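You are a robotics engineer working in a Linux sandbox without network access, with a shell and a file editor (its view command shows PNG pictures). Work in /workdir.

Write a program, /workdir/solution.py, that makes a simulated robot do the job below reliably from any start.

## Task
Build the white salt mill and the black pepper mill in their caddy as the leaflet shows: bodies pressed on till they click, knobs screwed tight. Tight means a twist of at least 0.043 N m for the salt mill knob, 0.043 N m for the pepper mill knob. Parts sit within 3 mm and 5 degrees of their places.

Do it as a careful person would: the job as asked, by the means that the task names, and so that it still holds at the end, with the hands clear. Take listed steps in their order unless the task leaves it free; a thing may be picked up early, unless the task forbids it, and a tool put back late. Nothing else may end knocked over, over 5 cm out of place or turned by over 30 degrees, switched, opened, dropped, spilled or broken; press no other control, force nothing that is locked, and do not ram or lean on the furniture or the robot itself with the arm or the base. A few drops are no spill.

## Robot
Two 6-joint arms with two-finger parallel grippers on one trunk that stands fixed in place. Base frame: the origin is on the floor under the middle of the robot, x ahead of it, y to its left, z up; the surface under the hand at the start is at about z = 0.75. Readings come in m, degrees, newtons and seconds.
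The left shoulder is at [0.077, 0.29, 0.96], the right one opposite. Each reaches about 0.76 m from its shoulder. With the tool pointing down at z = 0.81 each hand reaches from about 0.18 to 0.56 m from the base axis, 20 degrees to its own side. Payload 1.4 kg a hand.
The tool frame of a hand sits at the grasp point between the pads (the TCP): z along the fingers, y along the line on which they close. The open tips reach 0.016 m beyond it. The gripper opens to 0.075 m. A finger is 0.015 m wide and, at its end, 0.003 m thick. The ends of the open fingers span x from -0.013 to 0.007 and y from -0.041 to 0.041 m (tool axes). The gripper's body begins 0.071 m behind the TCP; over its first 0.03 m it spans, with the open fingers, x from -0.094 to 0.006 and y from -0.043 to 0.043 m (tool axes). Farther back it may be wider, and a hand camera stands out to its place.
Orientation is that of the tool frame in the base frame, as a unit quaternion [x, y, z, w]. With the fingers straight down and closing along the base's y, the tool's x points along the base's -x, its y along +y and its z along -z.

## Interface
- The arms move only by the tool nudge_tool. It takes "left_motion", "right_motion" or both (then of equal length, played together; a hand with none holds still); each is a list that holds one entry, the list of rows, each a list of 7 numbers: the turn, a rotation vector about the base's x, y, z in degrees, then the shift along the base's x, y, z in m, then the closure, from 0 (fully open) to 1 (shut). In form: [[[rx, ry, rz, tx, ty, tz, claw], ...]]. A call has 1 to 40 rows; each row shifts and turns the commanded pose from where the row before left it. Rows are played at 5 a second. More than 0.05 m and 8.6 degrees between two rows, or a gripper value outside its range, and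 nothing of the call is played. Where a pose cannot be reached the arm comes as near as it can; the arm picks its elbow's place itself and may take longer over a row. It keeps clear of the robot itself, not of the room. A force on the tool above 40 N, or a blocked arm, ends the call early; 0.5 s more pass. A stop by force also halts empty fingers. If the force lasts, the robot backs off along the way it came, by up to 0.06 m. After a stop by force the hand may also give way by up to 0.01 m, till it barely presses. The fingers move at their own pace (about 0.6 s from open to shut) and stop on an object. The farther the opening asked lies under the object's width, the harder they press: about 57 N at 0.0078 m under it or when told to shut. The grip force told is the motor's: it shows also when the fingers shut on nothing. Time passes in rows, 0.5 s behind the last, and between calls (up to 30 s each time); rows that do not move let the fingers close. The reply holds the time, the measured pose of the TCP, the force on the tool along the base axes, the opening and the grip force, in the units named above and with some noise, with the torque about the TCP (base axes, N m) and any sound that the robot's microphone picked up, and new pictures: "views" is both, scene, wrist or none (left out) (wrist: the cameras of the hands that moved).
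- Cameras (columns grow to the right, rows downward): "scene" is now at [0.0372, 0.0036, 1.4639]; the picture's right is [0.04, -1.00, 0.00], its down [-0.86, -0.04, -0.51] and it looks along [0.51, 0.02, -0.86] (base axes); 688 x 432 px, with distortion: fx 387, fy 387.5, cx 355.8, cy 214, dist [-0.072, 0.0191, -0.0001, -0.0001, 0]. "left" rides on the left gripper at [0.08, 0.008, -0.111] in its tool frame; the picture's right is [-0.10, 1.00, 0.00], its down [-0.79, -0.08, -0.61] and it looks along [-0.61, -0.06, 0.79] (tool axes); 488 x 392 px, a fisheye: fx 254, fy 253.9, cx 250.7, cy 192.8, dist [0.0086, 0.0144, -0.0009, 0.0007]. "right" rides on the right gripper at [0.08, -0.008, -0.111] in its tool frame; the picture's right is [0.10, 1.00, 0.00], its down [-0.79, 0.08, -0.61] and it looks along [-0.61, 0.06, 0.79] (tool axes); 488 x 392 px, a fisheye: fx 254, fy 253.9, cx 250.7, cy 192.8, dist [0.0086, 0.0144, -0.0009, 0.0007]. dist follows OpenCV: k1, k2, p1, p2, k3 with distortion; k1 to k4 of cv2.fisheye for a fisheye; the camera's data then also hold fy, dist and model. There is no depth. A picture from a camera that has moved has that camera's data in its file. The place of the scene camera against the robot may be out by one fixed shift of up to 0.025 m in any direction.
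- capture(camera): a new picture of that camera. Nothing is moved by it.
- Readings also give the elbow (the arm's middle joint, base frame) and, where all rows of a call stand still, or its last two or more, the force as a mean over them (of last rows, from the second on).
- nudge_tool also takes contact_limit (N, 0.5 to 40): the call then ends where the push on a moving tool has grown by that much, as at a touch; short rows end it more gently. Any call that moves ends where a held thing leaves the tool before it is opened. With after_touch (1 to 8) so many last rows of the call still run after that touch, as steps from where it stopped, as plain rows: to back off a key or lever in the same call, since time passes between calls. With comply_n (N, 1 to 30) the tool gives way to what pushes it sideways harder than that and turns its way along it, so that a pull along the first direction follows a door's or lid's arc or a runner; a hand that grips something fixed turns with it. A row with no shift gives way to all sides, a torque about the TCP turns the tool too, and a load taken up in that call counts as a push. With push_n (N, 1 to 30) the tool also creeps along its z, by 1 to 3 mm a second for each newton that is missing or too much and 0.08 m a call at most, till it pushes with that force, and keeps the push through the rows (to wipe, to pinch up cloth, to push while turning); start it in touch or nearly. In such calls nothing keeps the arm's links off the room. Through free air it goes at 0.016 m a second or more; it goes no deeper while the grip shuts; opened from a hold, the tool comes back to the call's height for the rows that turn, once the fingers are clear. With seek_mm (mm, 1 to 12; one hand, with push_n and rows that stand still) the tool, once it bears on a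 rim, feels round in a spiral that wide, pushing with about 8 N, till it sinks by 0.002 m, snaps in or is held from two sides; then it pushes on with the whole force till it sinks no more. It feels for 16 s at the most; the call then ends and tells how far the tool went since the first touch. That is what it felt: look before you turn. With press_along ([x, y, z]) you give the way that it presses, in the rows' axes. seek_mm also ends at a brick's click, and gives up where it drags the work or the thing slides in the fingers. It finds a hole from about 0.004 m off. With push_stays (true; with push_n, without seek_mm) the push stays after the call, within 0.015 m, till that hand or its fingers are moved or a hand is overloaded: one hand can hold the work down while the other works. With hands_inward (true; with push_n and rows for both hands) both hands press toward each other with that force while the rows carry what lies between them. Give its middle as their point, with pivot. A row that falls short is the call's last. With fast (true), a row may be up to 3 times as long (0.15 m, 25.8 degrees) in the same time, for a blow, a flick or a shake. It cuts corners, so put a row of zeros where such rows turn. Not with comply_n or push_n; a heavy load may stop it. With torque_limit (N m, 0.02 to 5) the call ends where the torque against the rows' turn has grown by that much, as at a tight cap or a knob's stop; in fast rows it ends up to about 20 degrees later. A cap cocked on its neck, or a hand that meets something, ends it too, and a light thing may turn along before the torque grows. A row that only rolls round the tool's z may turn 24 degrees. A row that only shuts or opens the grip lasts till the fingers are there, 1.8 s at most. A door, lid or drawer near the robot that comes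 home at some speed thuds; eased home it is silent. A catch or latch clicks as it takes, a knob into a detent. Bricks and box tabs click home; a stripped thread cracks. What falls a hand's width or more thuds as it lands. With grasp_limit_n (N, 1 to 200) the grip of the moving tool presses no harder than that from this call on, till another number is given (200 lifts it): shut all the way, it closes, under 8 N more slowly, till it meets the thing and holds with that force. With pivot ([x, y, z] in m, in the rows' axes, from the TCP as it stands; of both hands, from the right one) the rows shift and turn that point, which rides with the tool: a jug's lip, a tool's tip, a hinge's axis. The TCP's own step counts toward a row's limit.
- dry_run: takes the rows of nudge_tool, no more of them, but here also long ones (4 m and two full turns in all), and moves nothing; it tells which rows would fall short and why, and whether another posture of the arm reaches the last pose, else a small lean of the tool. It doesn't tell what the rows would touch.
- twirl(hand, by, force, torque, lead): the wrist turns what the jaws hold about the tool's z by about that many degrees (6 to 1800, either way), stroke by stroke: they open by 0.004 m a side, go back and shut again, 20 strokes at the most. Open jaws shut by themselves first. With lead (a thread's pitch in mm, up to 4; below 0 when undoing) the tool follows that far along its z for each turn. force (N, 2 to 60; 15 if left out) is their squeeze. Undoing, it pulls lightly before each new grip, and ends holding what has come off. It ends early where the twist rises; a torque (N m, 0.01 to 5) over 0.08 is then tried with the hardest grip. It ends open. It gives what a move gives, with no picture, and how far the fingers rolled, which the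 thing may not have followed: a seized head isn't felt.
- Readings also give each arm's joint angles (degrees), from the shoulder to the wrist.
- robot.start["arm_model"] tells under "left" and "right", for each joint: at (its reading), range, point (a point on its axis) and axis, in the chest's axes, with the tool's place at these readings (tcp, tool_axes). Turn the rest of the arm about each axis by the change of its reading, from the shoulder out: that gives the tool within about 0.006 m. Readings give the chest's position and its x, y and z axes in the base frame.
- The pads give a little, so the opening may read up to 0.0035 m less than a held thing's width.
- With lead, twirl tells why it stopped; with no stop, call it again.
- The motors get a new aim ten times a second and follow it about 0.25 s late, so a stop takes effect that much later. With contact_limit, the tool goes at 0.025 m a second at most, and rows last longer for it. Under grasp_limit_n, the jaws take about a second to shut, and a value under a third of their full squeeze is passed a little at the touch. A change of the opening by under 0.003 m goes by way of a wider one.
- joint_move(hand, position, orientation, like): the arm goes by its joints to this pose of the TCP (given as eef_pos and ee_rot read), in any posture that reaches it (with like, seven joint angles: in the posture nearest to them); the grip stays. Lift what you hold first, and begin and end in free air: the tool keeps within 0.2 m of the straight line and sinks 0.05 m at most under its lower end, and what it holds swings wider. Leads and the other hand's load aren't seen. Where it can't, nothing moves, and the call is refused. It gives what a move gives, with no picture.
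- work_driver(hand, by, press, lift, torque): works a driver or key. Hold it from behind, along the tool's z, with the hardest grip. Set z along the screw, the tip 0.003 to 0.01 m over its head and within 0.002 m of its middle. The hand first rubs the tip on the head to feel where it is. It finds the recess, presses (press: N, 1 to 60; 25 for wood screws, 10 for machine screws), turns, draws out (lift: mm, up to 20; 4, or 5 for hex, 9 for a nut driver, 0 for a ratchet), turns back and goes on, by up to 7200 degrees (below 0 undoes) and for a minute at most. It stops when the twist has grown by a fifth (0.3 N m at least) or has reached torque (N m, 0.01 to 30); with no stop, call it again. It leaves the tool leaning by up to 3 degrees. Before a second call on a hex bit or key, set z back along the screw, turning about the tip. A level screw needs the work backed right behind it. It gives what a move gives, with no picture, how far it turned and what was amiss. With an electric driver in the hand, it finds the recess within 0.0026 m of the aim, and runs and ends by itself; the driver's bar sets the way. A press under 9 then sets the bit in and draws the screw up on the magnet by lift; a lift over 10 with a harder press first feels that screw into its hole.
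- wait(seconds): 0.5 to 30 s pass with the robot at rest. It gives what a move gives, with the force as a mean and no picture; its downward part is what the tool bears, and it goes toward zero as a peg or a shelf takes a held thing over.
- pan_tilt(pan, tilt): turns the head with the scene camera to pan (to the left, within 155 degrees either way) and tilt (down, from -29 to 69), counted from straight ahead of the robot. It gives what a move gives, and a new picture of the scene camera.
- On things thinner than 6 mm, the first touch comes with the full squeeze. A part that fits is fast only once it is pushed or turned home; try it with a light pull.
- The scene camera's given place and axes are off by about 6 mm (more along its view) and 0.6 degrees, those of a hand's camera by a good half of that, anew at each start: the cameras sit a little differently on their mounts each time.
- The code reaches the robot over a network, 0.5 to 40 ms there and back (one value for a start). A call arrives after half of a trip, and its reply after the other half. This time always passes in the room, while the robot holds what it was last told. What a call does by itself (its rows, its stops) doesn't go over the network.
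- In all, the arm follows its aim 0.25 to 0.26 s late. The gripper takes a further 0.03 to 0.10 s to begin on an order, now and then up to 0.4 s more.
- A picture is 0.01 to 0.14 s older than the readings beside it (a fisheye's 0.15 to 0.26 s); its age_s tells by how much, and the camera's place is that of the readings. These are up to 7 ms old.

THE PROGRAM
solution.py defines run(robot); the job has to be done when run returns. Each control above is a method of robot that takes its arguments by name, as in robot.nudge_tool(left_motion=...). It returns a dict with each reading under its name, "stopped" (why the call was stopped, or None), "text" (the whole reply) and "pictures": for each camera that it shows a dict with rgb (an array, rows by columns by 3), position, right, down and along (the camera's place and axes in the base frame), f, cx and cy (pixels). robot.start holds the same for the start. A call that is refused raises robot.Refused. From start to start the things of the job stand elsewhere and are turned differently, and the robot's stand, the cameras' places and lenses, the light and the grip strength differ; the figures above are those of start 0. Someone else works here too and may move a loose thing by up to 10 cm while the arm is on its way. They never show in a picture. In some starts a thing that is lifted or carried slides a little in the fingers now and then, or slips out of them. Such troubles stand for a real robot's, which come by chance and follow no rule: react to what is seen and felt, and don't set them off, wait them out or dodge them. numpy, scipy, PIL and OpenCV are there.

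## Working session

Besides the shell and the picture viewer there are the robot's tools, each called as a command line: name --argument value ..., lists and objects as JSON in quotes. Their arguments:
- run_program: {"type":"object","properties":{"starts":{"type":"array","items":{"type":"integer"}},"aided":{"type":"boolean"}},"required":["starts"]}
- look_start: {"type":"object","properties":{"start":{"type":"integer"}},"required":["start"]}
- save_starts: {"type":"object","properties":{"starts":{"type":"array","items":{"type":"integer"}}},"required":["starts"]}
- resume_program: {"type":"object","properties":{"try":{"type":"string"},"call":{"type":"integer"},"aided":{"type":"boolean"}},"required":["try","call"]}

Start 0 reads:
time: 0.0
left_eef_pos: [0.3117, 0.1183, 0.9897]
left_ee_rot: [0.003, 1.0, -0.008, 0.003]
left_force: [0.2, 0.3, 0.5]
left_moment: [-0.02, 0.02, 0.0]
left_grip_width: 0.0751
left_grasp_force: 0.0
left_joint angles: [31.3, 16.0, 0.0, 84.0, 79.3, 89.4, 31.0]
left_elbow: [0.1407, 0.2528, 1.2128]
right_eef_pos: [0.3156, -0.1113, 0.9695]
right_ee_rot: [-0.004, 1.0, 0.004, 0.006]
right_force: [-0.2, 0.2, 0.6]
right_moment: [0.0, -0.01, -0.02]
right_grip_width: 0.0749
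right_grasp_force: 0.0
right_joint angles: [32.2, 17.3, 0.0, 86.9, 74.9, 90.0, 31.8]
right_elbow: [0.1418, -0.2477, 1.2109]
chest position: [0.0, 0.0, 0.96]
chest axes: [[1.0, 0.0004, 0.0], [-0.0004, 1.0, 0.0], [0.0, 0.0, 1.0]]
head pan, tilt: [2.5, 59.2]
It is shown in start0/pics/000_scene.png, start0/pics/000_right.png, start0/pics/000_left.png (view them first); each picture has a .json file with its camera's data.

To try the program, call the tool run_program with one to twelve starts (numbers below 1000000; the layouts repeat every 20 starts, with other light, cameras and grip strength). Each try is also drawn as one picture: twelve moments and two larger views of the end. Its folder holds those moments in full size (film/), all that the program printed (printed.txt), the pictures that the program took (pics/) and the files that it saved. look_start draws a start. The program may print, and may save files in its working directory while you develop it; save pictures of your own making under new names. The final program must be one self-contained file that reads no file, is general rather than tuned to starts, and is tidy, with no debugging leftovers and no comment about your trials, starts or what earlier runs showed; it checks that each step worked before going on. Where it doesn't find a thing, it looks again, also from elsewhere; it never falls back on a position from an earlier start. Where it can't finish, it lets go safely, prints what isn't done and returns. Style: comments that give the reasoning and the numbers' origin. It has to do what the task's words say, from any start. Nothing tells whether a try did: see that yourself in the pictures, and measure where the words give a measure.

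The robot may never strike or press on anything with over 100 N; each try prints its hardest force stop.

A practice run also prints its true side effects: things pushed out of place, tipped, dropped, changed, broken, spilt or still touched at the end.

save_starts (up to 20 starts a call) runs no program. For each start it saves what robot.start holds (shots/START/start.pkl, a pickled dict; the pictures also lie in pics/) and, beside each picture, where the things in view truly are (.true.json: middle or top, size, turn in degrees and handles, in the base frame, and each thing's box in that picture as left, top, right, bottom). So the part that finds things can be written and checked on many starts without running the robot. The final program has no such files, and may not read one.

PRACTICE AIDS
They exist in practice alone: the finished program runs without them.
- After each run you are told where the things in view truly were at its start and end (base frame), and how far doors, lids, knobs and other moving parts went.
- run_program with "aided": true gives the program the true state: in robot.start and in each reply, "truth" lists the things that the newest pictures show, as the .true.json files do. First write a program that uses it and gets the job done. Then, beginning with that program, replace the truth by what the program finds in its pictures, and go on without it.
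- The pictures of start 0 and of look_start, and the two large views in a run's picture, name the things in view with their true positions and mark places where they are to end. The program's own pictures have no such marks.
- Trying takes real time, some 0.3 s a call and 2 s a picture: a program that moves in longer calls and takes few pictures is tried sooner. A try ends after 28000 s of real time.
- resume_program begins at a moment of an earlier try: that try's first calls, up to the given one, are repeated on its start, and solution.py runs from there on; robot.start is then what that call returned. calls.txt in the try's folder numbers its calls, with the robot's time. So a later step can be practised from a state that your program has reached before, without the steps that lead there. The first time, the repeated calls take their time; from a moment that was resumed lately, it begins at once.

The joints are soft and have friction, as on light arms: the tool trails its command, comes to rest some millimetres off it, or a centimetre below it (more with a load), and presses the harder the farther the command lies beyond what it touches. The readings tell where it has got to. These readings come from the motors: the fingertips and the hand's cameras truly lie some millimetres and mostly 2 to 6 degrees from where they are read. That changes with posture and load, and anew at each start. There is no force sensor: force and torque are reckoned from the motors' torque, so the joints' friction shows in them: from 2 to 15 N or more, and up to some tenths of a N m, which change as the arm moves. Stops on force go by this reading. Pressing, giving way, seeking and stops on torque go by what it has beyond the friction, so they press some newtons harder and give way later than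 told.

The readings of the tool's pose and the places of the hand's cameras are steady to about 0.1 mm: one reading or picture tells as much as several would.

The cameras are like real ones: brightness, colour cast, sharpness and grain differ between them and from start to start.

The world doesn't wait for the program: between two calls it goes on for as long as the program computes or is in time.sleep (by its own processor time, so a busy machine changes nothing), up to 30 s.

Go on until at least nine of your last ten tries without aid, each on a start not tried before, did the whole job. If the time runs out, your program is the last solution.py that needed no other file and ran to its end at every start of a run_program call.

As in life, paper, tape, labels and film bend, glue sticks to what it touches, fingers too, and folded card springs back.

```bash
cd /workdir; ls -laR . | head -50; for f in start0/pics/*.json; do echo $f; cat $f; echo; done; nproc; free -g; python3 -c "import sys, numpy, scipy, cv2, PIL; print(sys.version, numpy.__version__, scipy.__version__, cv2.__version__, PIL.__version__)"
```

```text
.:
total 16
drwxr-xr-x  4 agent agent 4096 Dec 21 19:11 .
drwxr-xr-x 22 root  root  4096 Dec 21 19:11 ..
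drwxr-xr-x  2 agent agent 4096 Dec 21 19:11 pics
drwxr-xr-x  3 agent agent 4096 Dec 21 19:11 start0

./pics:
total 8
drwxr-xr-x 2 agent agent 4096 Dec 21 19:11 .
drwxr-xr-x 4 agent agent 4096 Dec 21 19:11 ..

./start0:
total 12
drwxr-xr-x 3 agent agent 4096 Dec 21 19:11 .
drwxr-xr-x 4 agent agent 4096 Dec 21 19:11 ..
drwxr-xr-x 2 agent agent 4096 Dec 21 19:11 pics

./start0/pics:
total 920
drwxr-xr-x 2 agent agent   4096 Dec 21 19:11 .
drwxr-xr-x 3 agent agent   4096 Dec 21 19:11 ..
-rw-r--r-- 1 agent agent    276 Jan  1  1970 000_left.json
-rw-r--r-- 1 agent agent 265063 Jan  1  1970 000_left.png
-rw-r--r-- 1 agent agent    274 Jan  1  1970 000_right.json
-rw-r--r-- 1 agent agent 254448 Jan  1  1970 000_right.png
-rw-r--r-- 1 agent agent    277 Jan  1  1970 000_scene.json
-rw-r--r-- 1 agent agent 394195 Jan  1  1970 000_scene.png
start0/pics/000_left.json
{"position": [0.2311, 0.1286, 1.1006], "right": [0.1017, 0.9947, -0.0154], "down": [0.7847, -0.0707, 0.6158], "along": [0.6114, -0.0748, -0.7877], "f": 254.0, "cx": 250.7, "cy": 192.8, "fy": 253.9, "dist": [0.0086, 0.0144, -0.0009, 0.0007], "model": "fisheye", "age_s": 0.181}
start0/pics/000_right.json
{"position": [0.2344, -0.1219, 1.0796], "right": [-0.1053, 0.9944, 0.0069], "down": [0.7796, 0.0783, 0.6215], "along": [0.6174, 0.0707, -0.7834], "f": 254.0, "cx": 250.7, "cy": 192.8, "fy": 253.9, "dist": [0.0086, 0.0144, -0.0009, 0.0007], "model": "fisheye", "age_s": 0.17}
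start0/pics/000_scene.json
{"position": [0.0372, 0.0036, 1.4639], "right": [0.0434, -0.9991, 0.0], "down": [-0.8585, -0.0373, -0.5114], "along": [0.5109, 0.0222, -0.8594], "f": 387.0, "cx": 355.8, "cy": 214.0, "fy": 387.5, "dist": [-0.072, 0.0191, -0.0001, -0.0001, 0], "model": "radial", "age_s": 0.089}
2
               total        used        free      shared  buff/cache   available
Mem:               3           0           3           0           0           3
Swap:              0           0           0
3.13.15 (main, Aug  5 2026, 12:25:43) [GCC 15.3.0] 2.3.5 1.16.1 4.12.0 12.3.0
```

View /workdir/start0/pics/000_scene.png

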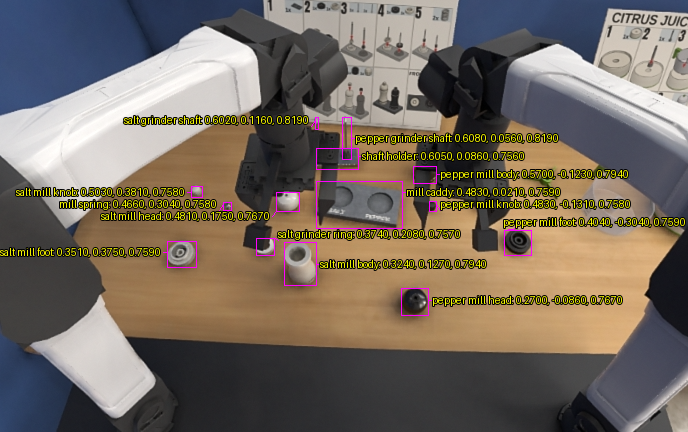

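View /workdir/start0/pics/000_right.png

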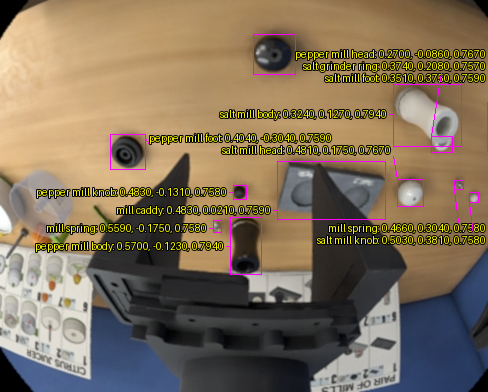

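View /workdir/start0/pics/000_left.png

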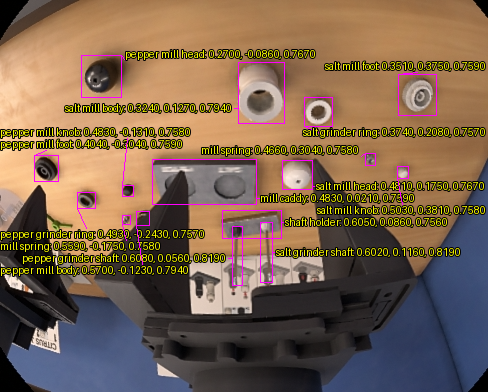

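save_starts --starts '[0,1,2,3,4,5,6,7,8,9,10,11,12,13,14,15,16,17,18,19]'

```text
shots/0: start.pkl, pics/000_scene.true.json, pics/000_right.true.json, pics/000_left.true.json
shots/1: start.pkl, pics/000_scene.true.json, pics/000_right.true.json, pics/000_left.true.json
shots/2: start.pkl, pics/000_scene.true.json, pics/000_right.true.json, pics/000_left.true.json
shots/3: start.pkl, pics/000_scene.true.json, pics/000_right.true.json, pics/000_left.true.json
shots/4: start.pkl, pics/000_scene.true.json, pics/000_right.true.json, pics/000_left.true.json
shots/5: start.pkl, pics/000_scene.true.json, pics/000_right.true.json, pics/000_left.true.json
shots/6: start.pkl, pics/000_scene.true.json, pics/000_right.true.json, pics/000_left.true.json
shots/7: start.pkl, pics/000_scene.true.json, pics/000_right.true.json, pics/000_left.true.json
shots/8: start.pkl, pics/000_scene.true.json, pics/000_right.true.json, pics/000_left.true.json
shots/9: start.pkl, pics/000_scene.true.json, pics/000_right.true.json, pics/000_left.true.json
shots/10: start.pkl, pics/000_scene.true.json, pics/000_right.true.json, pics/000_left.true.json
shots/11: start.pkl, pics/000_scene.true.json, pics/000_right.true.json, pics/000_left.true.json
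shots/12: start.pkl, pics/000_scene.true.json, pics/000_right.true.json, pics/000_left.true.json
shots/13: start.pkl, pics/000_scene.true.json, pics/000_right.true.json, pics/000_left.true.json
shots/14: start.pkl, pics/000_scene.true.json, pics/000_right.true.json, pics/000_left.true.json
shots/15: start.pkl, pics/000_scene.true.json, pics/000_right.true.json, pics/000_left.true.json
shots/16: start.pkl, pics/000_scene.true.json, pics/000_right.true.json, pics/000_left.true.json
shots/17: start.pkl, pics/000_scene.true.json, pics/000_right.true.json, pics/000_left.true.json
shots/18: start.pkl, pics/000_scene.true.json, pics/000_right.true.json, pics/000_left.true.json
shots/19: start.pkl, pics/000_scene.true.json, pics/000_right.true.json, pics/000_left.true.json
```

```bash
cd /workdir; ls -la shots/0 shots/0/pics; cat shots/0/pics/000_scene.true.json; echo; python3 -c "
import pickle
d=pickle.load(open('shots/0/start.pkl','rb'))
for k,v in d.items():
    if k=='pictures':
        for c,p in v.items():
            print(c,{a:(b.shape if hasattr(b,'shape') and a=='rgb' else b) for a,b in p.items()})
    else: print(k,':',v)
"
```

```text
shots/0:
total 2012
drwxr-xr-x  3 agent agent    4096 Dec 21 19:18 .
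drwxr-xr-x 22 agent agent    4096 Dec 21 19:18 ..
drwxr-xr-x  2 agent agent    4096 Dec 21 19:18 pics
-rw-r--r--  1 agent agent 2044441 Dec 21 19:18 start.pkl

shots/0/pics:
total 880
drwxr-xr-x 2 agent agent   4096 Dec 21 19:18 .
drwxr-xr-x 3 agent agent   4096 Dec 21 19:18 ..
-rw-r--r-- 1 agent agent    276 Jan  1  1970 000_left.json
-rw-r--r-- 1 agent agent 243721 Jan  1  1970 000_left.png
-rw-r--r-- 1 agent agent   2833 Jan  1  1970 000_left.true.json
-rw-r--r-- 1 agent agent    274 Jan  1  1970 000_right.json
-rw-r--r-- 1 agent agent 237801 Jan  1  1970 000_right.png
-rw-r--r-- 1 agent agent   2724 Jan  1  1970 000_right.true.json
-rw-r--r-- 1 agent agent    277 Jan  1  1970 000_scene.json
-rw-r--r-- 1 agent agent 379487 Jan  1  1970 000_scene.png
-rw-r--r-- 1 agent agent   2785 Jan  1  1970 000_scene.true.json
{"time_s": 0.0, "things": [{"name": "mill caddy", "centre": [0.483, 0.021, 0.759], "size": [0.168, 0.084, 0.018], "yaw": -98.0, "tilt": 0, "foot_top_z": [0.75, 0.768], "box": [316, 181, 402, 228]}, {"name": "salt mill foot", "centre": [0.351, 0.375, 0.759], "size": [0.052, 0.052, 0.019], "yaw": 117.0, "tilt": 0, "foot_top_z": [0.75, 0.769], "box": [167, 241, 196, 267]}, {"name": "salt grinder shaft", "centre": [0.602, 0.116, 0.819], "size": [0.022, 0.022, 0.134], "yaw": -85.0, "tilt": 0, "foot_top_z": [0.752, 0.886], "box": [315, 117, 318, 129]}, {"name": "salt grinder ring", "centre": [0.374, 0.208, 0.757], "size": [0.037, 0.037, 0.014], "yaw": 6.0, "tilt": 0, "foot_top_z": [0.75, 0.764], "box": [256, 238, 274, 255]}, {"name": "mill spring", "centre": [0.466, 0.304, 0.758], "size": [0.013, 0.013, 0.016], "yaw": -174.0, "tilt": 0, "foot_top_z": [0.75, 0.766], "box": [223, 202, 231, 210]}, {"name": "salt mill head", "centre": [0.481, 0.175, 0.767], "size": [0.048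, 0.048, 0.034], "yaw": 67.0, "tilt": 0, "foot_top_z": [0.75, 0.784], "box": [276, 192, 299, 211]}, {"name": "pepper mill foot", "centre": [0.404, -0.304, 0.759], "size": [0.052, 0.052, 0.019], "yaw": -149.0, "tilt": 0, "foot_top_z": [0.75, 0.769], "box": [504, 230, 531, 255]}, {"name": "pepper grinder shaft", "centre": [0.608, 0.056, 0.819], "size": [0.022, 0.022, 0.134], "yaw": -85.0, "tilt": 0, "foot_top_z": [0.752, 0.886], "box": [342, 117, 351, 159]}, {"name": "pepper grinder ring", "centre": [0.493, -0.243, 0.757], "size": [0.037, 0.037, 0.014], "yaw": -154.0, "tilt": 0, "foot_top_z": [0.75, 0.764]}, {"name": "mill spring", "centre": [0.559, -0.175, 0.758], "size": [0.013, 0.013, 0.016], "yaw": 142.0, "tilt": 0, "foot_top_z": [0.75, 0.766]}, {"name": "pepper mill head", "centre": [0.27, -0.086, 0.767], "size": [0.048, 0.048, 0.034], "yaw": 156.0, "tilt": 0, "foot_top_z": [0.75, 0.784], "box": [401, 288, 428, 315]}, {"name": "salt mill body", "centre": [0.324, 0.127, 0.794], "size": [0.052, 0.052, 0.088], "yaw": -173.0, "tilt": 0, "foot_top_z": [0.75, 0.838], "box": [284, 242, 316, 285]}, {"name": "salt mill knob", "centre": [0.503, 0.381, 0.758], "size": [0.02, 0.02, 0.017], "yaw": -170.0, "tilt": 0, "foot_top_z": [0.75, 0.767], "box": [191, 186, 202, 197]}, {"name": "pepper mill body", "centre": [0.57, -0.123, 0.794], "size": [0.052, 0.052, 0.088], "yaw": 95.0, "tilt": 0, "foot_top_z": [0.75, 0.838], "box": [413, 166, 436, 183]}, {"name": "pepper mill knob", "centre": [0.483, -0.131, 0.758], "size": [0.02, 0.02, 0.017], "yaw": 139.0, "tilt": 0, "foot_top_z": [0.75, 0.767], "box": [429, 201, 436, 211]}, {"name": "shaft holder", "centre": [0.605, 0.086, 0.756], "size": [0.11, 0.048, 0.012], "yaw": -85.0, "tilt": 0, "foot_top_z": [0.75, 0.762], "box": [316, 148, 358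, 169]}]}
stopped : None
text : time: 0.0
left_eef_pos: [0.3117, 0.1183, 0.9897]
left_ee_rot: [0.003, 1.0, -0.008, 0.003]
left_force: [0.2, 0.3, 0.5]
left_moment: [-0.02, 0.02, 0.0]
left_grip_width: 0.0751
left_grasp_force: 0.0
left_joint angles: [31.3, 16.0, 0.0, 84.0, 79.3, 89.4, 31.0]
left_elbow: [0.1407, 0.2528, 1.2128]
right_eef_pos: [0.3156, -0.1113, 0.9695]
right_ee_rot: [-0.004, 1.0, 0.004, 0.006]
right_force: [-0.2, 0.2, 0.6]
right_moment: [0.0, -0.01, -0.02]
right_grip_width: 0.0749
right_grasp_force: 0.0
right_joint angles: [32.2, 17.3, 0.0, 86.9, 74.9, 90.0, 31.8]
right_elbow: [0.1418, -0.2477, 1.2109]
chest position: [0.0, 0.0, 0.96]
chest axes: [[1.0, 0.0004, 0.0], [-0.0004, 1.0, 0.0], [0.0, 0.0, 1.0]]
head pan, tilt: [2.5, 59.2]
time : 0.0
left_eef_pos : [0.3117, 0.1183, 0.9897]
left_ee_rot : [0.003, 1.0, -0.008, 0.003]
left_force : [0.2, 0.3, 0.5]
left_moment : [-0.02, 0.02, 0.0]
left_grip_width : 0.0751
left_grasp_force : 0.0
left_joint angles : [31.3, 16.0, 0.0, 84.0, 79.3, 89.4, 31.0]
left_elbow : [0.1407, 0.2528, 1.2128]
right_eef_pos : [0.3156, -0.1113, 0.9695]
right_ee_rot : [-0.004, 1.0, 0.004, 0.006]
right_force : [-0.2, 0.2, 0.6]
right_moment : [0.0, -0.01, -0.02]
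right_grip_width : 0.0749
right_grasp_force : 0.0
right_joint angles : [32.2, 17.3, 0.0, 86.9, 74.9, 90.0, 31.8]
right_elbow : [0.1418, -0.2477, 1.2109]
chest position : [0.0, 0.0, 0.96]
chest axes : [[1.0, 0.0004, 0.0], [-0.0004, 1.0, 0.0], [0.0, 0.0, 1.0]]
head pan, tilt : [2.5, 59.2]
scene {'position': array([0.0372, 0.0036, 1.4639]), 'right': array([ 0.0434, -0.9991,  0.    ]), 'down': array([-0.8585, -0.0373, -0.5114]), 'along': array([ 0.5109,  0.0222, -0.8594]), 'f': 387.0, 'cx': 355.8, 'cy': 214.0, 'fy': 387.5, 'dist': array([-0.072 ,  0.0191, -0.0001, -0.0001,  0.    ]), 'model': 'radial', 'age_s': 0.089, 'rgb': (432, 688, 3)}
right {'position': array([ 0.2344, -0.1219,  1.0796]), 'right': array([-0.1053,  0.9944,  0.0069]), 'down': array([0.7796, 0.0783, 0.6215]), 'along': array([ 0.6174,  0.0707, -0.7834]), 'f': 254.0, 'cx': 250.7, 'cy': 192.8, 'fy': 253.9, 'dist': array([ 0.0086,  0.0144, -0.0009,  0.0007]), 'model': 'fisheye', 'age_s': 0.17, 'rgb': (392, 488, 3)}
left {'position': array([0.2311, 0.1286, 1.1006]), 'right': array([ 0.1017,  0.9947, -0.0154]), 'down': array([ 0.7847, -0.0707,  0.6158]), 'along': array([ 0.6114, -0.0748, -0.7877]), 'f': 254.0, 'cx': 250.7, 'cy': 192.8, 'fy': 253.9, 'dist': array([ 0.0086,  0.0144, -0.0009,  0.0007]), 'model': 'fisheye', 'age_s': 0.181, 'rgb': (392, 488, 3)}
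arm_model : {'left': {'at': [31.3, 16.01, 0.0, 83.99, 79.33, 89.39, 31.01], 'range': [[-148.0, 173.0], [-88.0, 118.0], [0.0, 0.0], [2.0, 175.0], [-88.0, 88.0], [2.0, 178.0], [-118.0, 118.0]], 'point': [[0.06, 0.3, -0.0409], [0.0771, 0.2896, 0.0], [0.0771, 0.2896, 0.0], [0.1393, 0.2518, 0.2538], [0.3544, 0.121, 0.2703], [0.3889, 0.1001, 0.1967], [0.3553, 0.1201, 0.161]], 'axis': [[0.0, 0.0, -1.0], [0.5195, 0.8545, 0.0], [0.0, 0.0, 0.0], [0.5195, 0.8545, 0.0], [0.5195, 0.8545, 0.0], [0.8544, -0.5194, 0.0116], [-0.0044, 0.0151, 0.9999]], 'slides': [False, False, False, False, False, False, False], 'tcp': [0.3119, 0.1183, 0.0298], 'tool_axes': [[-1.0, 0.0051, -0.0045], [0.0052, 0.9999, -0.0151], [0.0044, -0.0151, -0.9999]]}, 'right': {'at': [32.21, 17.26, 0.0, 86.94, 74.94, 89.95, 31.82], 'range': [[-148.0, 173.0], [-88.0, 118.0], [0.0, 0.0], [2.0, 175.0], [-88.0, 88.0], [2.0, 178.0], [-118.0, 118.0]], 'point': [[0.06, -0.3, -0.0409], [0.0769, -0.2893, 0.0], [0.0769, -0.2893, 0.0], [0.1432, -0.2475, 0.2521], [0.3566, -0.1131, 0.2501], [0.391, -0.0915, 0.1767], [0.358, -0.1122, 0.1409]], 'axis': [[0.0, 0.0, 1.0], [-0.5331, 0.8461, 0.0], [0.0, 0.0, 0.0], [-0.5331, 0.8461, 0.0], [-0.5331, 0.8461, 0.0], [-0.846, -0.533, -0.015], [0.0122, 0.0087, -0.9999]], 'slides': [False, False, False, False, False, False, False], 'tcp': [0.3156, -0.1114, 0.0093], 'tool_axes': [[-0.9999, -0.0067, -0.0123], [-0.0069, 0.9999, 0.0086], [0.0122, 0.0087, -0.9999]]}}
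```

```bash
cd /workdir; python3 -c "
import json,pickle
import numpy as np
for s in range(20):
    d=pickle.load(open(f'shots/{s}/start.pkl','rb'))
    print('---',s,d['left_eef_pos'],d['right_eef_pos'],d['head pan, tilt'],d['chest position'], d['scene']['position'] if 'scene' in d else d['pictures']['scene']['position'], list(d.keys())[-6:])
    seen={}
    for c in ['scene','left','right']:
        for t in json.load(open(f'shots/{s}/pics/000_{c}.true.json'))['things']:
            seen[(t['name'],tuple(t['centre']))]=t
    for k,t in sorted(seen.items()):
        print('   ',t['name'],t['centre'],t['size'],t['yaw'],t['tilt'],{a:b for a,b in t.items() if a not in ('name','centre','size','yaw','tilt','box','foot_top_z')})
" | head -150
```

```text
--- 0 [0.3117, 0.1183, 0.9897] [0.3156, -0.1113, 0.9695] [2.5, 59.2] [0.0, 0.0, 0.96] [0.0372 0.0036 1.4639] ['right_elbow', 'chest position', 'chest axes', 'head pan, tilt', 'pictures', 'arm_model']
    mill caddy [0.483, 0.021, 0.759] [0.168, 0.084, 0.018] -98.0 0 {}
    mill spring [0.466, 0.304, 0.758] [0.013, 0.013, 0.016] -174.0 0 {}
    mill spring [0.559, -0.175, 0.758] [0.013, 0.013, 0.016] 142.0 0 {}
    pepper grinder ring [0.493, -0.243, 0.757] [0.037, 0.037, 0.014] -154.0 0 {}
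    pepper grinder shaft [0.608, 0.056, 0.819] [0.022, 0.022, 0.134] -85.0 0 {}
    pepper mill body [0.57, -0.123, 0.794] [0.052, 0.052, 0.088] 95.0 0 {}
    pepper mill foot [0.404, -0.304, 0.759] [0.052, 0.052, 0.019] -149.0 0 {}
    pepper mill head [0.27, -0.086, 0.767] [0.048, 0.048, 0.034] 156.0 0 {}
    pepper mill knob [0.483, -0.131, 0.758] [0.02, 0.02, 0.017] 139.0 0 {}
    salt grinder ring [0.374, 0.208, 0.757] [0.037, 0.037, 0.014] 6.0 0 {}
    salt grinder shaft [0.602, 0.116, 0.819] [0.022, 0.022, 0.134] -85.0 0 {}
    salt mill body [0.324, 0.127, 0.794] [0.052, 0.052, 0.088] -173.0 0 {}
    salt mill foot [0.351, 0.375, 0.759] [0.052, 0.052, 0.019] 117.0 0 {}
    salt mill head [0.481, 0.175, 0.767] [0.048, 0.048, 0.034] 67.0 0 {}
    salt mill knob [0.503, 0.381, 0.758] [0.02, 0.02, 0.017] -170.0 0 {}
    shaft holder [0.605, 0.086, 0.756] [0.11, 0.048, 0.012] -85.0 0 {}
--- 1 [0.3212, 0.1027, 0.9702] [0.3549, -0.2251, 0.9701] [-2.4, 59.3] [-0.0001, -0.0001, 0.96] [ 0.0372 -0.0036  1.4639] ['right_elbow', 'chest position', 'chest axes', 'head pan, tilt', 'pictures', 'arm_model']
    mill caddy [0.34, -0.107, 0.759] [0.168, 0.084, 0.018] 167.0 0 {}
    mill spring [0.383, -0.014, 0.758] [0.013, 0.013, 0.016] -125.0 0 {}
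    mill spring [0.389, -0.212, 0.758] [0.013, 0.013, 0.016] -160.0 0 {}
    pepper grinder ring [0.57, -0.051, 0.757] [0.037, 0.037, 0.014] 27.0 0 {}
    pepper grinder shaft [0.583, -0.22, 0.819] [0.022, 0.022, 0.134] -107.0 0 {}
    pepper mill body [0.486, -0.267, 0.794] [0.052, 0.052, 0.088] -77.0 0 {}
    pepper mill foot [0.363, -0.42, 0.759] [0.052, 0.052, 0.019] -158.0 0 {}
    pepper mill head [0.484, -0.355, 0.767] [0.048, 0.048, 0.034] 155.0 0 {}
    pulp sweep [0.572, -0.506, 0.757] [0.078, 0.09, 0.015] -40.0 0 {}
    salt grinder ring [0.37, 0.253, 0.757] [0.037, 0.037, 0.014] -171.0 0 {}
    salt grinder shaft [0.601, -0.163, 0.819] [0.022, 0.022, 0.134] -107.0 0 {}
    salt mill body [0.475, 0.333, 0.794] [0.052, 0.052, 0.088] -19.0 0 {}
    salt mill foot [0.49, -0.027, 0.759] [0.052, 0.052, 0.019] -98.0 0 {}
    salt mill head [0.593, 0.054, 0.767] [0.048, 0.048, 0.034] 131.0 0 {}
    salt mill knob [0.66, 0.179, 0.758] [0.02, 0.02, 0.017] -106.0 0 {}
    shaft holder [0.592, -0.192, 0.756] [0.11, 0.048, 0.012] -107.0 0 {}
--- 2 [0.312, 0.1258, 0.9701] [0.257, -0.1011, 1.0133] [2.7, 57.0] [0.0, -0.0001, 0.96] [0.0407 0.0042 1.4674] ['right_elbow', 'chest position', 'chest axes', 'head pan, tilt', 'pictures', 'arm_model']
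    mill caddy [0.493, -0.043, 0.759] [0.168, 0.084, 0.018] -92.0 0 {}
    mill spring [0.485, 0.14, 0.758] [0.013, 0.013, 0.016] 82.0 0 {}
    pepper grinder ring [0.407, -0.34, 0.757] [0.037, 0.037, 0.014] 103.0 0 {}
    pepper grinder shaft [0.622, 0.04, 0.819] [0.022, 0.022, 0.134] -77.0 0 {}
    pepper mill body [0.337, -0.002, 0.794] [0.052, 0.052, 0.088] -5.0 0 {}
    pepper mill foot [0.487, -0.236, 0.759] [0.052, 0.052, 0.019] 139.0 0 {}
    pepper mill head [0.649, -0.104, 0.767] [0.048, 0.048, 0.034] 175.0 0 {}
    pepper mill knob [0.387, -0.131, 0.758] [0.02, 0.02, 0.017] -97.0 0 {}
    salt grinder ring [0.372, 0.391, 0.757] [0.037, 0.037, 0.014] 4.0 0 {}
    salt grinder shaft [0.609, 0.098, 0.819] [0.022, 0.022, 0.134] -77.0 0 {}
    salt mill body [0.447, 0.319, 0.794] [0.052, 0.052, 0.088] 58.0 0 {}
    salt mill foot [0.535, 0.314, 0.759] [0.052, 0.052, 0.019] -156.0 0 {}
    salt mill head [0.328, 0.1, 0.767] [0.048, 0.048, 0.034] -28.0 0 {}
    shaft holder [0.616, 0.069, 0.756] [0.11, 0.048, 0.012] -77.0 0 {}
--- 3 [0.2817, 0.4327, 0.967] [0.239, -0.4878, 0.9676] [-6.8, 63.0] [0.0001, -0.0001, 0.9599] [ 0.0305 -0.0091  1.4586] ['right_elbow', 'chest position', 'chest axes', 'head pan, tilt', 'pictures', 'arm_model']
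    juicer jug [0.504, -0.623, 0.78] [0.161, 0.129, 0.06] -174.0 0 {}
    mill caddy [0.553, -0.242, 0.759] [0.168, 0.084, 0.018] -169.0 0 {}
    mill spring [0.507, -0.158, 0.758] [0.013, 0.013, 0.016] -58.0 0 {}
    mill spring [0.598, 0.08, 0.758] [0.013, 0.013, 0.016] -75.0 0 {}
    pepper grinder ring [0.395, -0.254, 0.757] [0.037, 0.037, 0.014] -99.0 0 {}
    pepper grinder shaft [0.482, -0.061, 0.819] [0.022, 0.022, 0.134] -96.0 0 {}
    pepper mill body [0.475, -0.371, 0.794] [0.052, 0.052, 0.088] 23.0 0 {}
    pepper mill foot [0.309, -0.133, 0.759] [0.052, 0.052, 0.019] -108.0 0 {}
    pepper mill head [0.407, 0.131, 0.767] [0.048, 0.048, 0.034] 76.0 0 {}
    pepper mill knob [0.562, -0.332, 0.758] [0.02, 0.02, 0.017] -13.0 0 {}
    salt grinder ring [0.611, 0.176, 0.757] [0.037, 0.037, 0.014] 111.0 0 {}
    salt grinder shaft [0.488, -0.002, 0.819] [0.022, 0.022, 0.134] -96.0 0 {}
    salt mill body [0.392, -0.08, 0.794] [0.052, 0.052, 0.088] 176.0 0 {}
    salt mill foot [0.557, 0.29, 0.759] [0.052, 0.052, 0.019] 177.0 0 {}
    salt mill head [0.372, 0.019, 0.767] [0.048, 0.048, 0.034] 129.0 0 {}
    salt mill knob [0.523, 0.161, 0.758] [0.02, 0.02, 0.017] -135.0 0 {}
--- 4 [0.3095, 0.1221, 0.9706] [0.2595, -0.4699, 0.9673] [0.9, 58.4] [0.0001, 0.0001, 0.9599] [3.8500e-02 1.3000e-03 1.4651e+00] ['right_elbow', 'chest position', 'chest axes', 'head pan, tilt', 'pictures', 'arm_model']
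    mill caddy [0.356, -0.012, 0.759] [0.168, 0.084, 0.018] 177.0 0 {}
    mill spring [0.425, 0.165, 0.758] [0.013, 0.013, 0.016] 1.0 0 {}
    mill spring [0.703, -0.303, 0.758] [0.013, 0.013, 0.016] -147.0 0 {}
    pepper grinder ring [0.587, -0.246, 0.757] [0.037, 0.037, 0.014] -12.0 0 {}
    pepper grinder shaft [0.528, 0.057, 0.819] [0.022, 0.022, 0.134] -87.0 0 {}
    pepper mill body [0.53, -0.034, 0.794] [0.052, 0.052, 0.088] 167.0 0 {}
    pepper mill foot [0.384, -0.246, 0.759] [0.052, 0.052, 0.019] -7.0 0 {}
    pepper mill head [0.531, -0.154, 0.767] [0.048, 0.048, 0.034] 16.0 0 {}
    pepper mill knob [0.502, -0.241, 0.758] [0.02, 0.02, 0.017] 51.0 0 {}
    salt grinder ring [0.695, 0.359, 0.757] [0.037, 0.037, 0.014] -3.0 0 {}
    salt grinder shaft [0.525, 0.117, 0.819] [0.022, 0.022, 0.134] -87.0 0 {}
    salt mill body [0.516, 0.319, 0.794] [0.052, 0.052, 0.088] -105.0 0 {}
    salt mill foot [0.504, 0.216, 0.759] [0.052, 0.052, 0.019] 128.0 0 {}
    salt mill head [0.615, 0.033, 0.767] [0.048, 0.048, 0.034] 9.0 0 {}
    salt mill knob [0.405, 0.124, 0.758] [0.02, 0.02, 0.017] -29.0 0 {}
    shaft holder [0.527, 0.087, 0.756] [0.11, 0.048, 0.012] -87.0 0 {}
--- 5 [0.3109, 0.1301, 0.97] [0.3358, -0.2056, 0.97] [-2.9, 56.9] [0.0001, -0.0, 0.96] [ 0.0408 -0.0044  1.4673] ['right_elbow', 'chest position', 'chest axes', 'head pan, tilt', 'pictures', 'arm_model']
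    mill caddy [0.488, -0.098, 0.759] [0.168, 0.084, 0.018] -3.0 0 {}
    mill spring [0.502, 0.104, 0.758] [0.013, 0.013, 0.016] -36.0 0 {}
    mill spring [0.627, -0.199, 0.758] [0.013, 0.013, 0.016] -126.0 0 {}
    pepper grinder ring [0.577, -0.184, 0.757] [0.037, 0.037, 0.014] 103.0 0 {}
    pepper grinder shaft [0.66, 0.014, 0.819] [0.022, 0.022, 0.134] -78.0 0 {}
    pepper mill body [0.734, -0.287, 0.794] [0.052, 0.052, 0.088] -25.0 0 {}
    pepper mill foot [0.535, -0.277, 0.759] [0.052, 0.052, 0.019] -101.0 0 {}
    pepper mill head [0.305, -0.201, 0.767] [0.048, 0.048, 0.034] -164.0 0 {}
    pepper mill knob [0.407, -0.323, 0.758] [0.02, 0.02, 0.017] -172.0 0 {}
    salt grinder ring [0.335, 0.251, 0.757] [0.037, 0.037, 0.014] -48.0 0 {}
    salt grinder shaft [0.648, 0.073, 0.819] [0.022, 0.022, 0.134] -78.0 0 {}
    salt mill body [0.377, 0.039, 0.794] [0.052, 0.052, 0.088] 107.0 0 {}
    salt mill foot [0.577, 0.204, 0.759] [0.052, 0.052, 0.019] -87.0 0 {}
    salt mill head [0.533, 0.046, 0.767] [0.048, 0.048, 0.034] 30.0 0 {}
    salt mill knob [0.326, 0.159, 0.758] [0.02, 0.02, 0.017] 30.0 0 {}
    shaft holder [0.654, 0.043, 0.756] [0.11, 0.048, 0.012] -78.0 0 {}
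--- 6 [0.2306, 0.5024, 0.9681] [0.3211, -0.0968, 0.9704] [10.7, 54.0] [-0.0001, -0.0, 0.96] [0.0436 0.0169 1.4719] ['right_elbow', 'chest position', 'chest axes', 'head pan, tilt', 'pictures', 'arm_model']
    mill caddy [0.434, 0.102, 0.759] [0.168, 0.084, 0.018] 0.0 0 {}
    mill spring [0.435, -0.11, 0.758] [0.013, 0.013, 0.016] 160.0 0 {}
    mill spring [0.559, 0.188, 0.758] [0.013, 0.013, 0.016] -167.0 0 {}
    pepper grinder ring [0.636, -0.061, 0.757] [0.037, 0.037, 0.014] -35.0 0 {}
    pepper grinder shaft [0.674, 0.024, 0.819] [0.022, 0.022, 0.134] -80.0 0 {}
    pepper mill body [0.543, -0.063, 0.794] [0.052, 0.052, 0.088] -97.0 0 {}
    pepper mill foot [0.495, -0.216, 0.759] [0.052, 0.052, 0.019] 32.0 0 {}
    pepper mill head [0.664, -0.186, 0.767] [0.048, 0.048, 0.034] 143.0 0 {}
    pepper mill knob [0.52, 0.026, 0.758] [0.02, 0.02, 0.017] -62.0 0 {}
    pulp sweep [0.622, -0.356, 0.757] [0.078, 0.09, 0.015] -40.0 0 {}
    salt grinder ring [0.588, 0.283, 0.757] [0.037, 0.037, 0.014] -179.0 0 {}
    salt grinder shaft [0.663, 0.083, 0.819] [0.022, 0.022, 0.134] -80.0 0 {}
    salt mill body [0.633, 0.395, 0.794] [0.052, 0.052, 0.088] -63.0 0 {}
    salt mill foot [0.678, 0.198, 0.759] [0.052, 0.052, 0.019] -154.0 0 {}
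    salt mill head [0.457, 0.292, 0.767] [0.048, 0.048, 0.034] -75.0 0 {}
    salt mill knob [0.485, 0.378, 0.758] [0.02, 0.02, 0.017] -129.0 0 {}
--- 7 [0.337, 0.2054, 0.9699] [0.2751, -0.4421, 0.9669] [1.0, 56.9] [-0.0001, 0.0003, 0.96] [4.0900e-02 1.4000e-03 1.4674e+00] ['right_elbow', 'chest position', 'chest axes', 'head pan, tilt', 'pictures', 'arm_model']
    juicer jug [0.504, -0.523, 0.78] [0.161, 0.129, 0.06] -174.0 0 {}
    mill caddy [0.435, 0.024, 0.759] [0.168, 0.084, 0.018] 154.0 0 {}
    mill spring [0.322, -0.089, 0.758] [0.013, 0.013, 0.016] -82.0 0 {}
    mill spring [0.518, 0.161, 0.758] [0.013, 0.013, 0.016] 105.0 0 {}
    pepper grinder ring [0.445, -0.133, 0.757] [0.037, 0.037, 0.014] 162.0 0 {}
    pepper grinder shaft [0.612, -0.07, 0.819] [0.022, 0.022, 0.134] -88.0 0 {}
    pepper mill body [0.587, -0.148, 0.794] [0.052, 0.052, 0.088] 1.0 0 {}
    pepper mill foot [0.643, -0.268, 0.759] [0.052, 0.052, 0.019] -56.0 0 {}
    pepper mill head [0.503, -0.23, 0.767] [0.048, 0.048, 0.034] -175.0 0 {}
    pepper mill knob [0.406, -0.298, 0.758] [0.02, 0.02, 0.017] 75.0 0 {}
    salt grinder ring [0.446, 0.179, 0.757] [0.037, 0.037, 0.014] 157.0 0 {}
    salt grinder shaft [0.611, -0.01, 0.819] [0.022, 0.022, 0.134] -88.0 0 {}
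    salt mill body [0.614, 0.177, 0.794] [0.052, 0.052, 0.088] 153.0 0 {}
    salt mill foot [0.365, 0.205, 0.759] [0.052, 0.052, 0.019] -130.0 0 {}
    salt mill head [0.529, 0.394, 0.767] [0.048, 0.048, 0.034] 151.0 0 {}
    salt mill knob [0.387, 0.394, 0.758] [0.02, 0.02, 0.017] 165.0 0 {}
--- 8 [0.2705, 0.4517, 0.9696] [0.3082, -0.1244, 0.9702] [-3.4, 59.0] [0.0, 0.0, 0.9601] [ 0.0376 -0.005   1.4643] ['right_elbow', 'chest position', 'chest axes', 'head pan, tilt', 'pictures', 'arm_model']
    mill caddy [0.536, -0.157, 0.759] [0.168, 0.084, 0.018] -11.0 0 {}
    mill spring [0.358, 0.056, 0.758] [0.013, 0.013, 0.016] -174.0 0 {}
    mill spring [0.653, -0.328, 0.758] [0.013, 0.013, 0.016] 12.0 0 {}
    pepper grinder ring [0.413, -0.35, 0.757] [0.037, 0.037, 0.014] 2.0 0 {}
    pepper grinder shaft [0.582, -0.034, 0.819] [0.022, 0.022, 0.134] -79.0 0 {}
    pepper mill body [0.543, 0.119, 0.794] [0.052, 0.052, 0.088] 166.0 0 {}
    pepper mill foot [0.46, 0.029, 0.759] [0.052, 0.052, 0.019] 110.0 0 {}
    pepper mill head [0.554, -0.288, 0.767] [0.048, 0.048, 0.034] 146.0 0 {}
    pepper mill knob [0.686, -0.274, 0.758] [0.02, 0.02, 0.017] 147.0 0 {}
    salt grinder ring [0.576, 0.202, 0.757] [0.037, 0.037, 0.014] -155.0 0 {}
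    salt grinder shaft [0.57, 0.025, 0.819] [0.022, 0.022, 0.134] -79.0 0 {}
    salt mill body [0.357, 0.174, 0.794] [0.052, 0.052, 0.088] 19.0 0 {}
    salt mill foot [0.575, 0.33, 0.759] [0.052, 0.052, 0.019] -126.0 0 {}
    salt mill head [0.643, 0.119, 0.767] [0.048, 0.048, 0.034] 172.0 0 {}
    salt mill knob [0.353, 0.234, 0.758] [0.02, 0.02, 0.017] 171.0 0 {}Traceback (most recent call last):
  File "<string>", line 12, in <module>
    print('   ',t['name'],t['centre'],t['size'],t['yaw'],t['tilt'],{a:b for a,b in t.items() if a not in ('name','centre','size','yaw','tilt','box','foot_top_z')})
    ~~~~~^^^^^^^^^^^^^^^^^^^^^^^^^^^^^^^^^^^^^^^^^^^^^^^^^^^^^^^^^^^^^^^^^^^^^^^^^^^^^^^^^^^^^^^^^^^^^^^^^^^^^^^^^^^^^^^^^^^^^^^^^^^^^^^^^^^^^^^^^^^^^^^^^^^^^^^^^^
BrokenPipeError: [Errno 32] Broken pipe
```

```bash
cd /workdir; mkdir -p tmp; python3 -c "
from PIL import Image
for k in range(4):
    W=Image.new('RGB',(688*2,432*3))
    for i in range(6):
        s=k*6+i
        if s<20:
            W.paste(Image.open(f'shots/{s}/pics/000_scene.png'),((i%2)*688,(i//2)*432))
    W.save(f'tmp/m{k}.png')
"
```

```text
(no output)
```

View /workdir/tmp/m0.png

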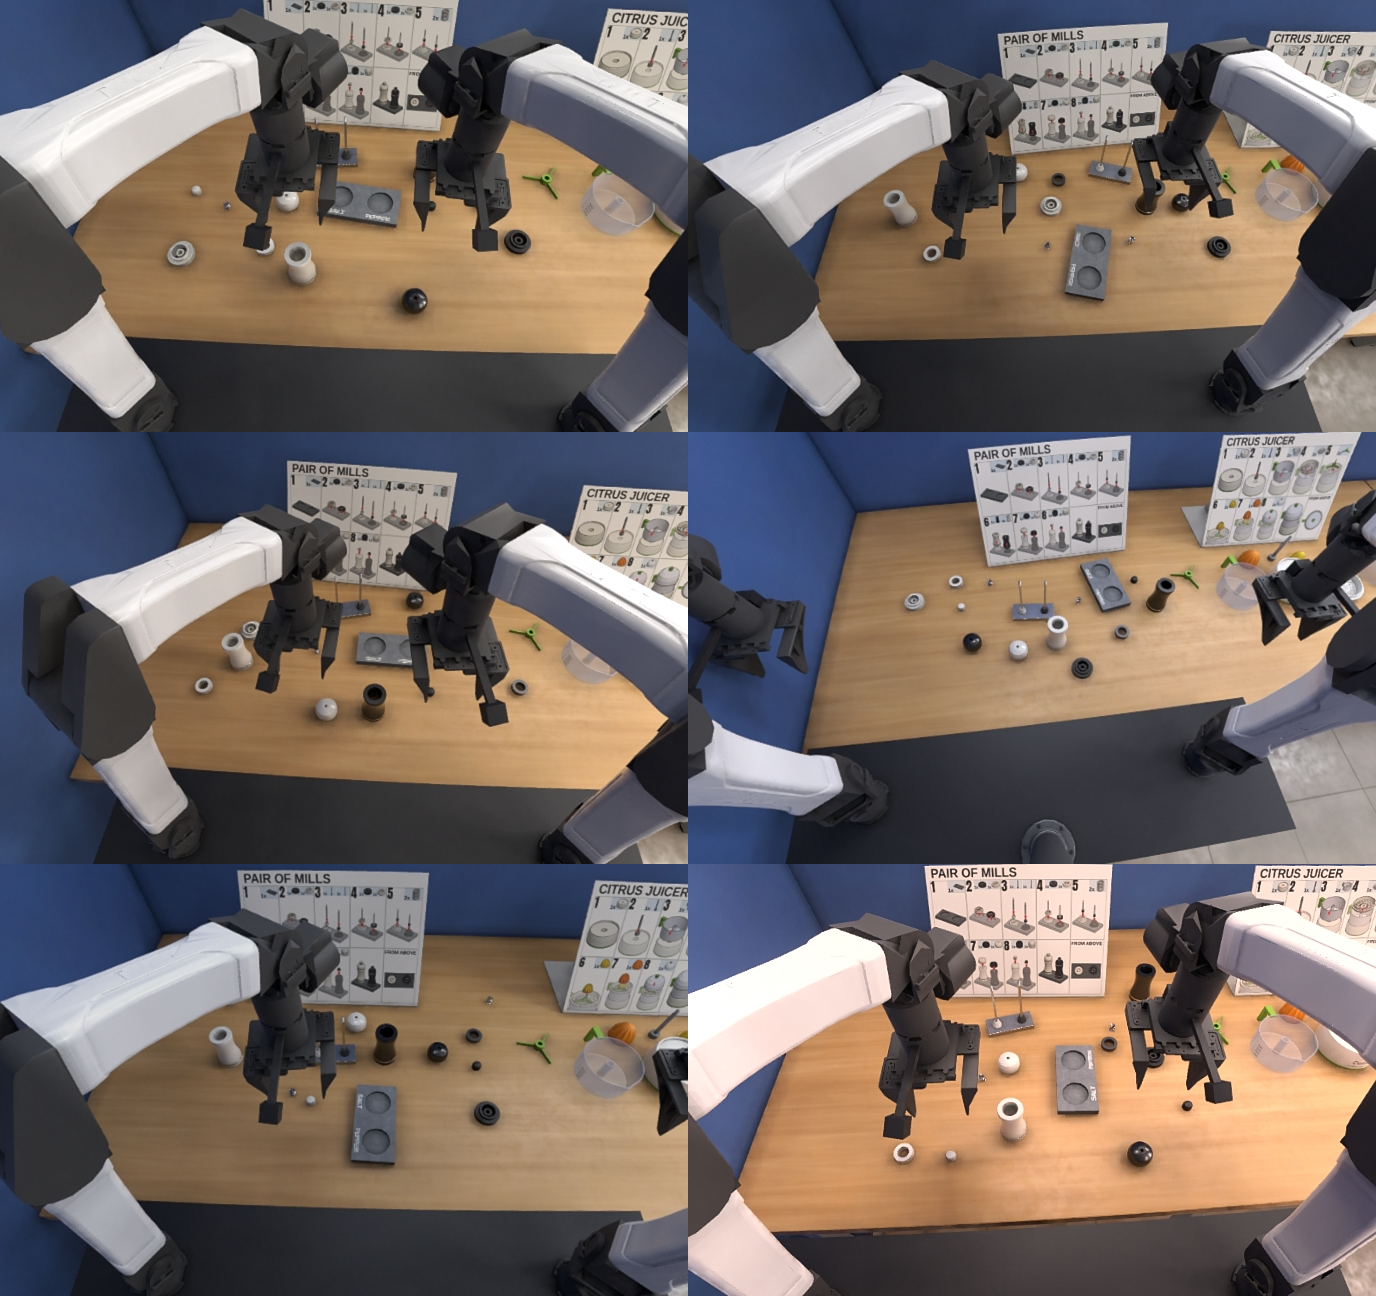

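```bash
cd /workdir; python3 -c "import matplotlib" ; which gcc g++ cc; pip list 2>/dev/null | head -50; cat > tmp/layouts.py <<'E'
import json,pickle,cv2
import numpy as np
tiles=[]
allp={}
for s in range(20):
    d=pickle.load(open(f'shots/{s}/start.pkl','rb'))
    seen={}
    for c in ['scene','left','right']:
        for t in json.load(open(f'shots/{s}/pics/000_{c}.true.json'))['things']:
            seen[(t['name'],tuple(t['centre']))]=t
    im=np.full((300,480,3),255,np.uint8)
    S=400
    P=lambda x,y:(int(240-y*S),int(300-(x-0.05)*S))
    for k,t in seen.items():
        x,y,z=t['centre'];sx,sy,sz=t['size']
        allp.setdefault(t['name'],[]).append((s,x,y,t['yaw'],t['tilt'],t['size']))
        col=(0,0,0) if 'pepper' in t['name'] else (200,0,0) if 'salt' in t['name'] else (0,0,200)
        if sx!=sy:
            a=np.radians(t['yaw']);u=np.array([np.cos(a),np.sin(a)]);v=np.array([-u[1],u[0]])
            pts=[P(*(np.array([x,y])+i*u*sx/2+j*v*sy/2)) for i,j in((1,1),(1,-1),(-1,-1),(-1,1))]
            cv2.polylines(im,[np.array(pts)],True,col)
        else:
            cv2.circle(im,P(x,y),int(sx/2*S),col)
            cv2.putText(im,t['name'].split()[-1][:2],P(x,y-sx/2),0,0.35,col)
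    for y in(.3,-.3): cv2.circle(im,P(.06,y),4,(0,150,0),-1); cv2.circle(im,P(.06,y),int(.55*S),(0,200,0),1)
    cv2.putText(im,str(s),(5,20),0,0.6,(0,0,0)); cv2.rectangle(im,(0,0),(479,299),(0,0,0))
    tiles.append(im)
cv2.imwrite('tmp/lay.png',np.vstack([np.hstack(tiles[i*4:i*4+4]) for i in range(5)]))
for n,v in allp.items():
    a=np.array([w[:5] for w in v])
    dl=np.hypot(a[:,1]-.06,a[:,2]-.3);dr=np.hypot(a[:,1]-.06,a[:,2]+.3)
    print(n,len(v),'x',a[:,1].min(),a[:,1].max(),'y',a[:,2].min(),a[:,2].max(),'tilt',a[:,4].max(),'dmin max',np.minimum(dl,dr).max().round(3),'dl',dl.max().round(3),'dr',dr.max().round(3),set(tuple(w[5]) for w in v))
print(allp['mill caddy'])
E
python3 tmp/layouts.py
```

```text
mill caddy 20 x 0.34 0.553 y -0.242 0.145 tilt 0.0 dmin max 0.544 dl 0.733 dr 0.649 {(0.168, 0.084, 0.018)}
salt mill foot 20 x 0.287 0.682 y -0.027 0.459 tilt 0.0 dmin max 0.667 dl 0.667 dr 0.918 {(0.052, 0.052, 0.019)}
salt grinder shaft 20 x 0.478 0.663 y -0.163 0.235 tilt 0.0 dmin max 0.641 dl 0.712 dr 0.74 {(0.022, 0.022, 0.134)}
salt grinder ring 20 x 0.335 0.695 y 0.079 0.452 tilt 0.0 dmin max 0.638 dl 0.638 dr 0.915 {(0.037, 0.037, 0.014)}
mill spring 38 x 0.295 0.703 y -0.335 0.379 tilt 0.0 dmin max 0.643 dl 0.882 dr 0.83 {(0.013, 0.013, 0.016)}
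salt mill head 20 x 0.328 0.659 y -0.109 0.394 tilt 0.0 dmin max 0.616 dl 0.627 dr 0.843 {(0.048, 0.048, 0.034)}
pepper mill foot 20 x 0.309 0.684 y -0.42 0.029 tilt 0.0 dmin max 0.63 dl 0.814 dr 0.63 {(0.052, 0.052, 0.019)}
pepper grinder shaft 20 x 0.465 0.674 y -0.22 0.176 tilt 0.0 dmin max 0.673 dl 0.756 dr 0.704 {(0.022, 0.022, 0.134)}
pepper grinder ring 20 x 0.395 0.648 y -0.35 0.094 tilt 0.0 dmin max 0.64 dl 0.793 dr 0.64 {(0.037, 0.037, 0.014)}
pepper mill head 20 x 0.27 0.683 y -0.517 0.232 tilt 0.0 dmin max 0.665 dl 0.935 dr 0.772 {(0.048, 0.048, 0.034)}
salt mill body 20 x 0.324 0.633 y -0.08 0.395 tilt 0.0 dmin max 0.581 dl 0.581 dr 0.901 {(0.052, 0.052, 0.088)}
salt mill knob 19 x 0.287 0.66 y -0.005 0.428 tilt 0.0 dmin max 0.649 dl 0.654 dr 0.83 {(0.02, 0.02, 0.017)}
pepper mill body 20 x 0.337 0.734 y -0.413 0.119 tilt 0.0 dmin max 0.674 dl 0.894 dr 0.674 {(0.052, 0.052, 0.088)}
pepper mill knob 19 x 0.324 0.686 y -0.332 0.062 tilt 0.0 dmin max 0.627 dl 0.849 dr 0.627 {(0.02, 0.02, 0.017)}
shaft holder 12 x 0.471 0.654 y -0.192 0.147 tilt 0.0 dmin max 0.647 dl 0.725 dr 0.72 {(0.11, 0.048, 0.012)}
pulp sweep 4 x 0.572 0.622 y -0.506 -0.356 tilt 0.0 dmin max 0.572 dl 0.955 dr 0.572 {(0.078, 0.09, 0.015)}
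juicer jug 5 x 0.504 0.554 y -0.623 -0.423 tilt 0.0 dmin max 0.549 dl 1.024 dr 0.549 {(0.161, 0.129, 0.06)}
[(0, 0.483, 0.021, -98.0, 0, [0.168, 0.084, 0.018]), (1, 0.34, -0.107, 167.0, 0, [0.168, 0.084, 0.018]), (2, 0.493, -0.043, -92.0, 0, [0.168, 0.084, 0.018]), (3, 0.553, -0.242, -169.0, 0, [0.168, 0.084, 0.018]), (4, 0.356, -0.012, 177.0, 0, [0.168, 0.084, 0.018]), (5, 0.488, -0.098, -3.0, 0, [0.168, 0.084, 0.018]), (6, 0.434, 0.102, 0.0, 0, [0.168, 0.084, 0.018]), (7, 0.435, 0.024, 154.0, 0, [0.168, 0.084, 0.018]), (8, 0.536, -0.157, -11.0, 0, [0.168, 0.084, 0.018]), (9, 0.384, -0.017, -31.0, 0, [0.168, 0.084, 0.018]), (10, 0.371, -0.117, -101.0, 0, [0.168, 0.084, 0.018]), (11, 0.435, -0.03, 172.0, 0, [0.168, 0.084, 0.018]), (12, 0.489, 0.025, -90.0, 0, [0.168, 0.084, 0.018]), (13, 0.532, 0.145, -102.0, 0, [0.168, 0.084, 0.018]), (14, 0.458, 0.061, 11.0, 0, [0.168, 0.084, 0.018]), (15, 0.352, 0.057, 97.0, 0, [0.168, 0.084, 0.018]), (16, 0.519, 0.077, -82.0, 0, [0.168, 0.084, 0.018]), (17, 0.391, 0.142, -157.0, 0, [0.168, 0.084, 0.018]), (18, 0.508, -0.216, -176.0, 0, [0.168, 0.084, 0.018]), (19, 0.538, 0.04, -89.0, 0, [0.168, 0.084, 0.018])]Traceback (most recent call last):
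  File "<string>", line 1, in <module>
    import matplotlib
ModuleNotFoundError: No module named 'matplotlib'
which: no gcc in (/usr/local/sbin:/usr/local/bin:/usr/sbin:/usr/bin:/sbin:/bin)
which: no g++ in (/usr/local/sbin:/usr/local/bin:/usr/sbin:/usr/bin:/sbin:/bin)
which: no cc in (/usr/local/sbin:/usr/local/bin:/usr/sbin:/usr/bin:/sbin:/bin)
```

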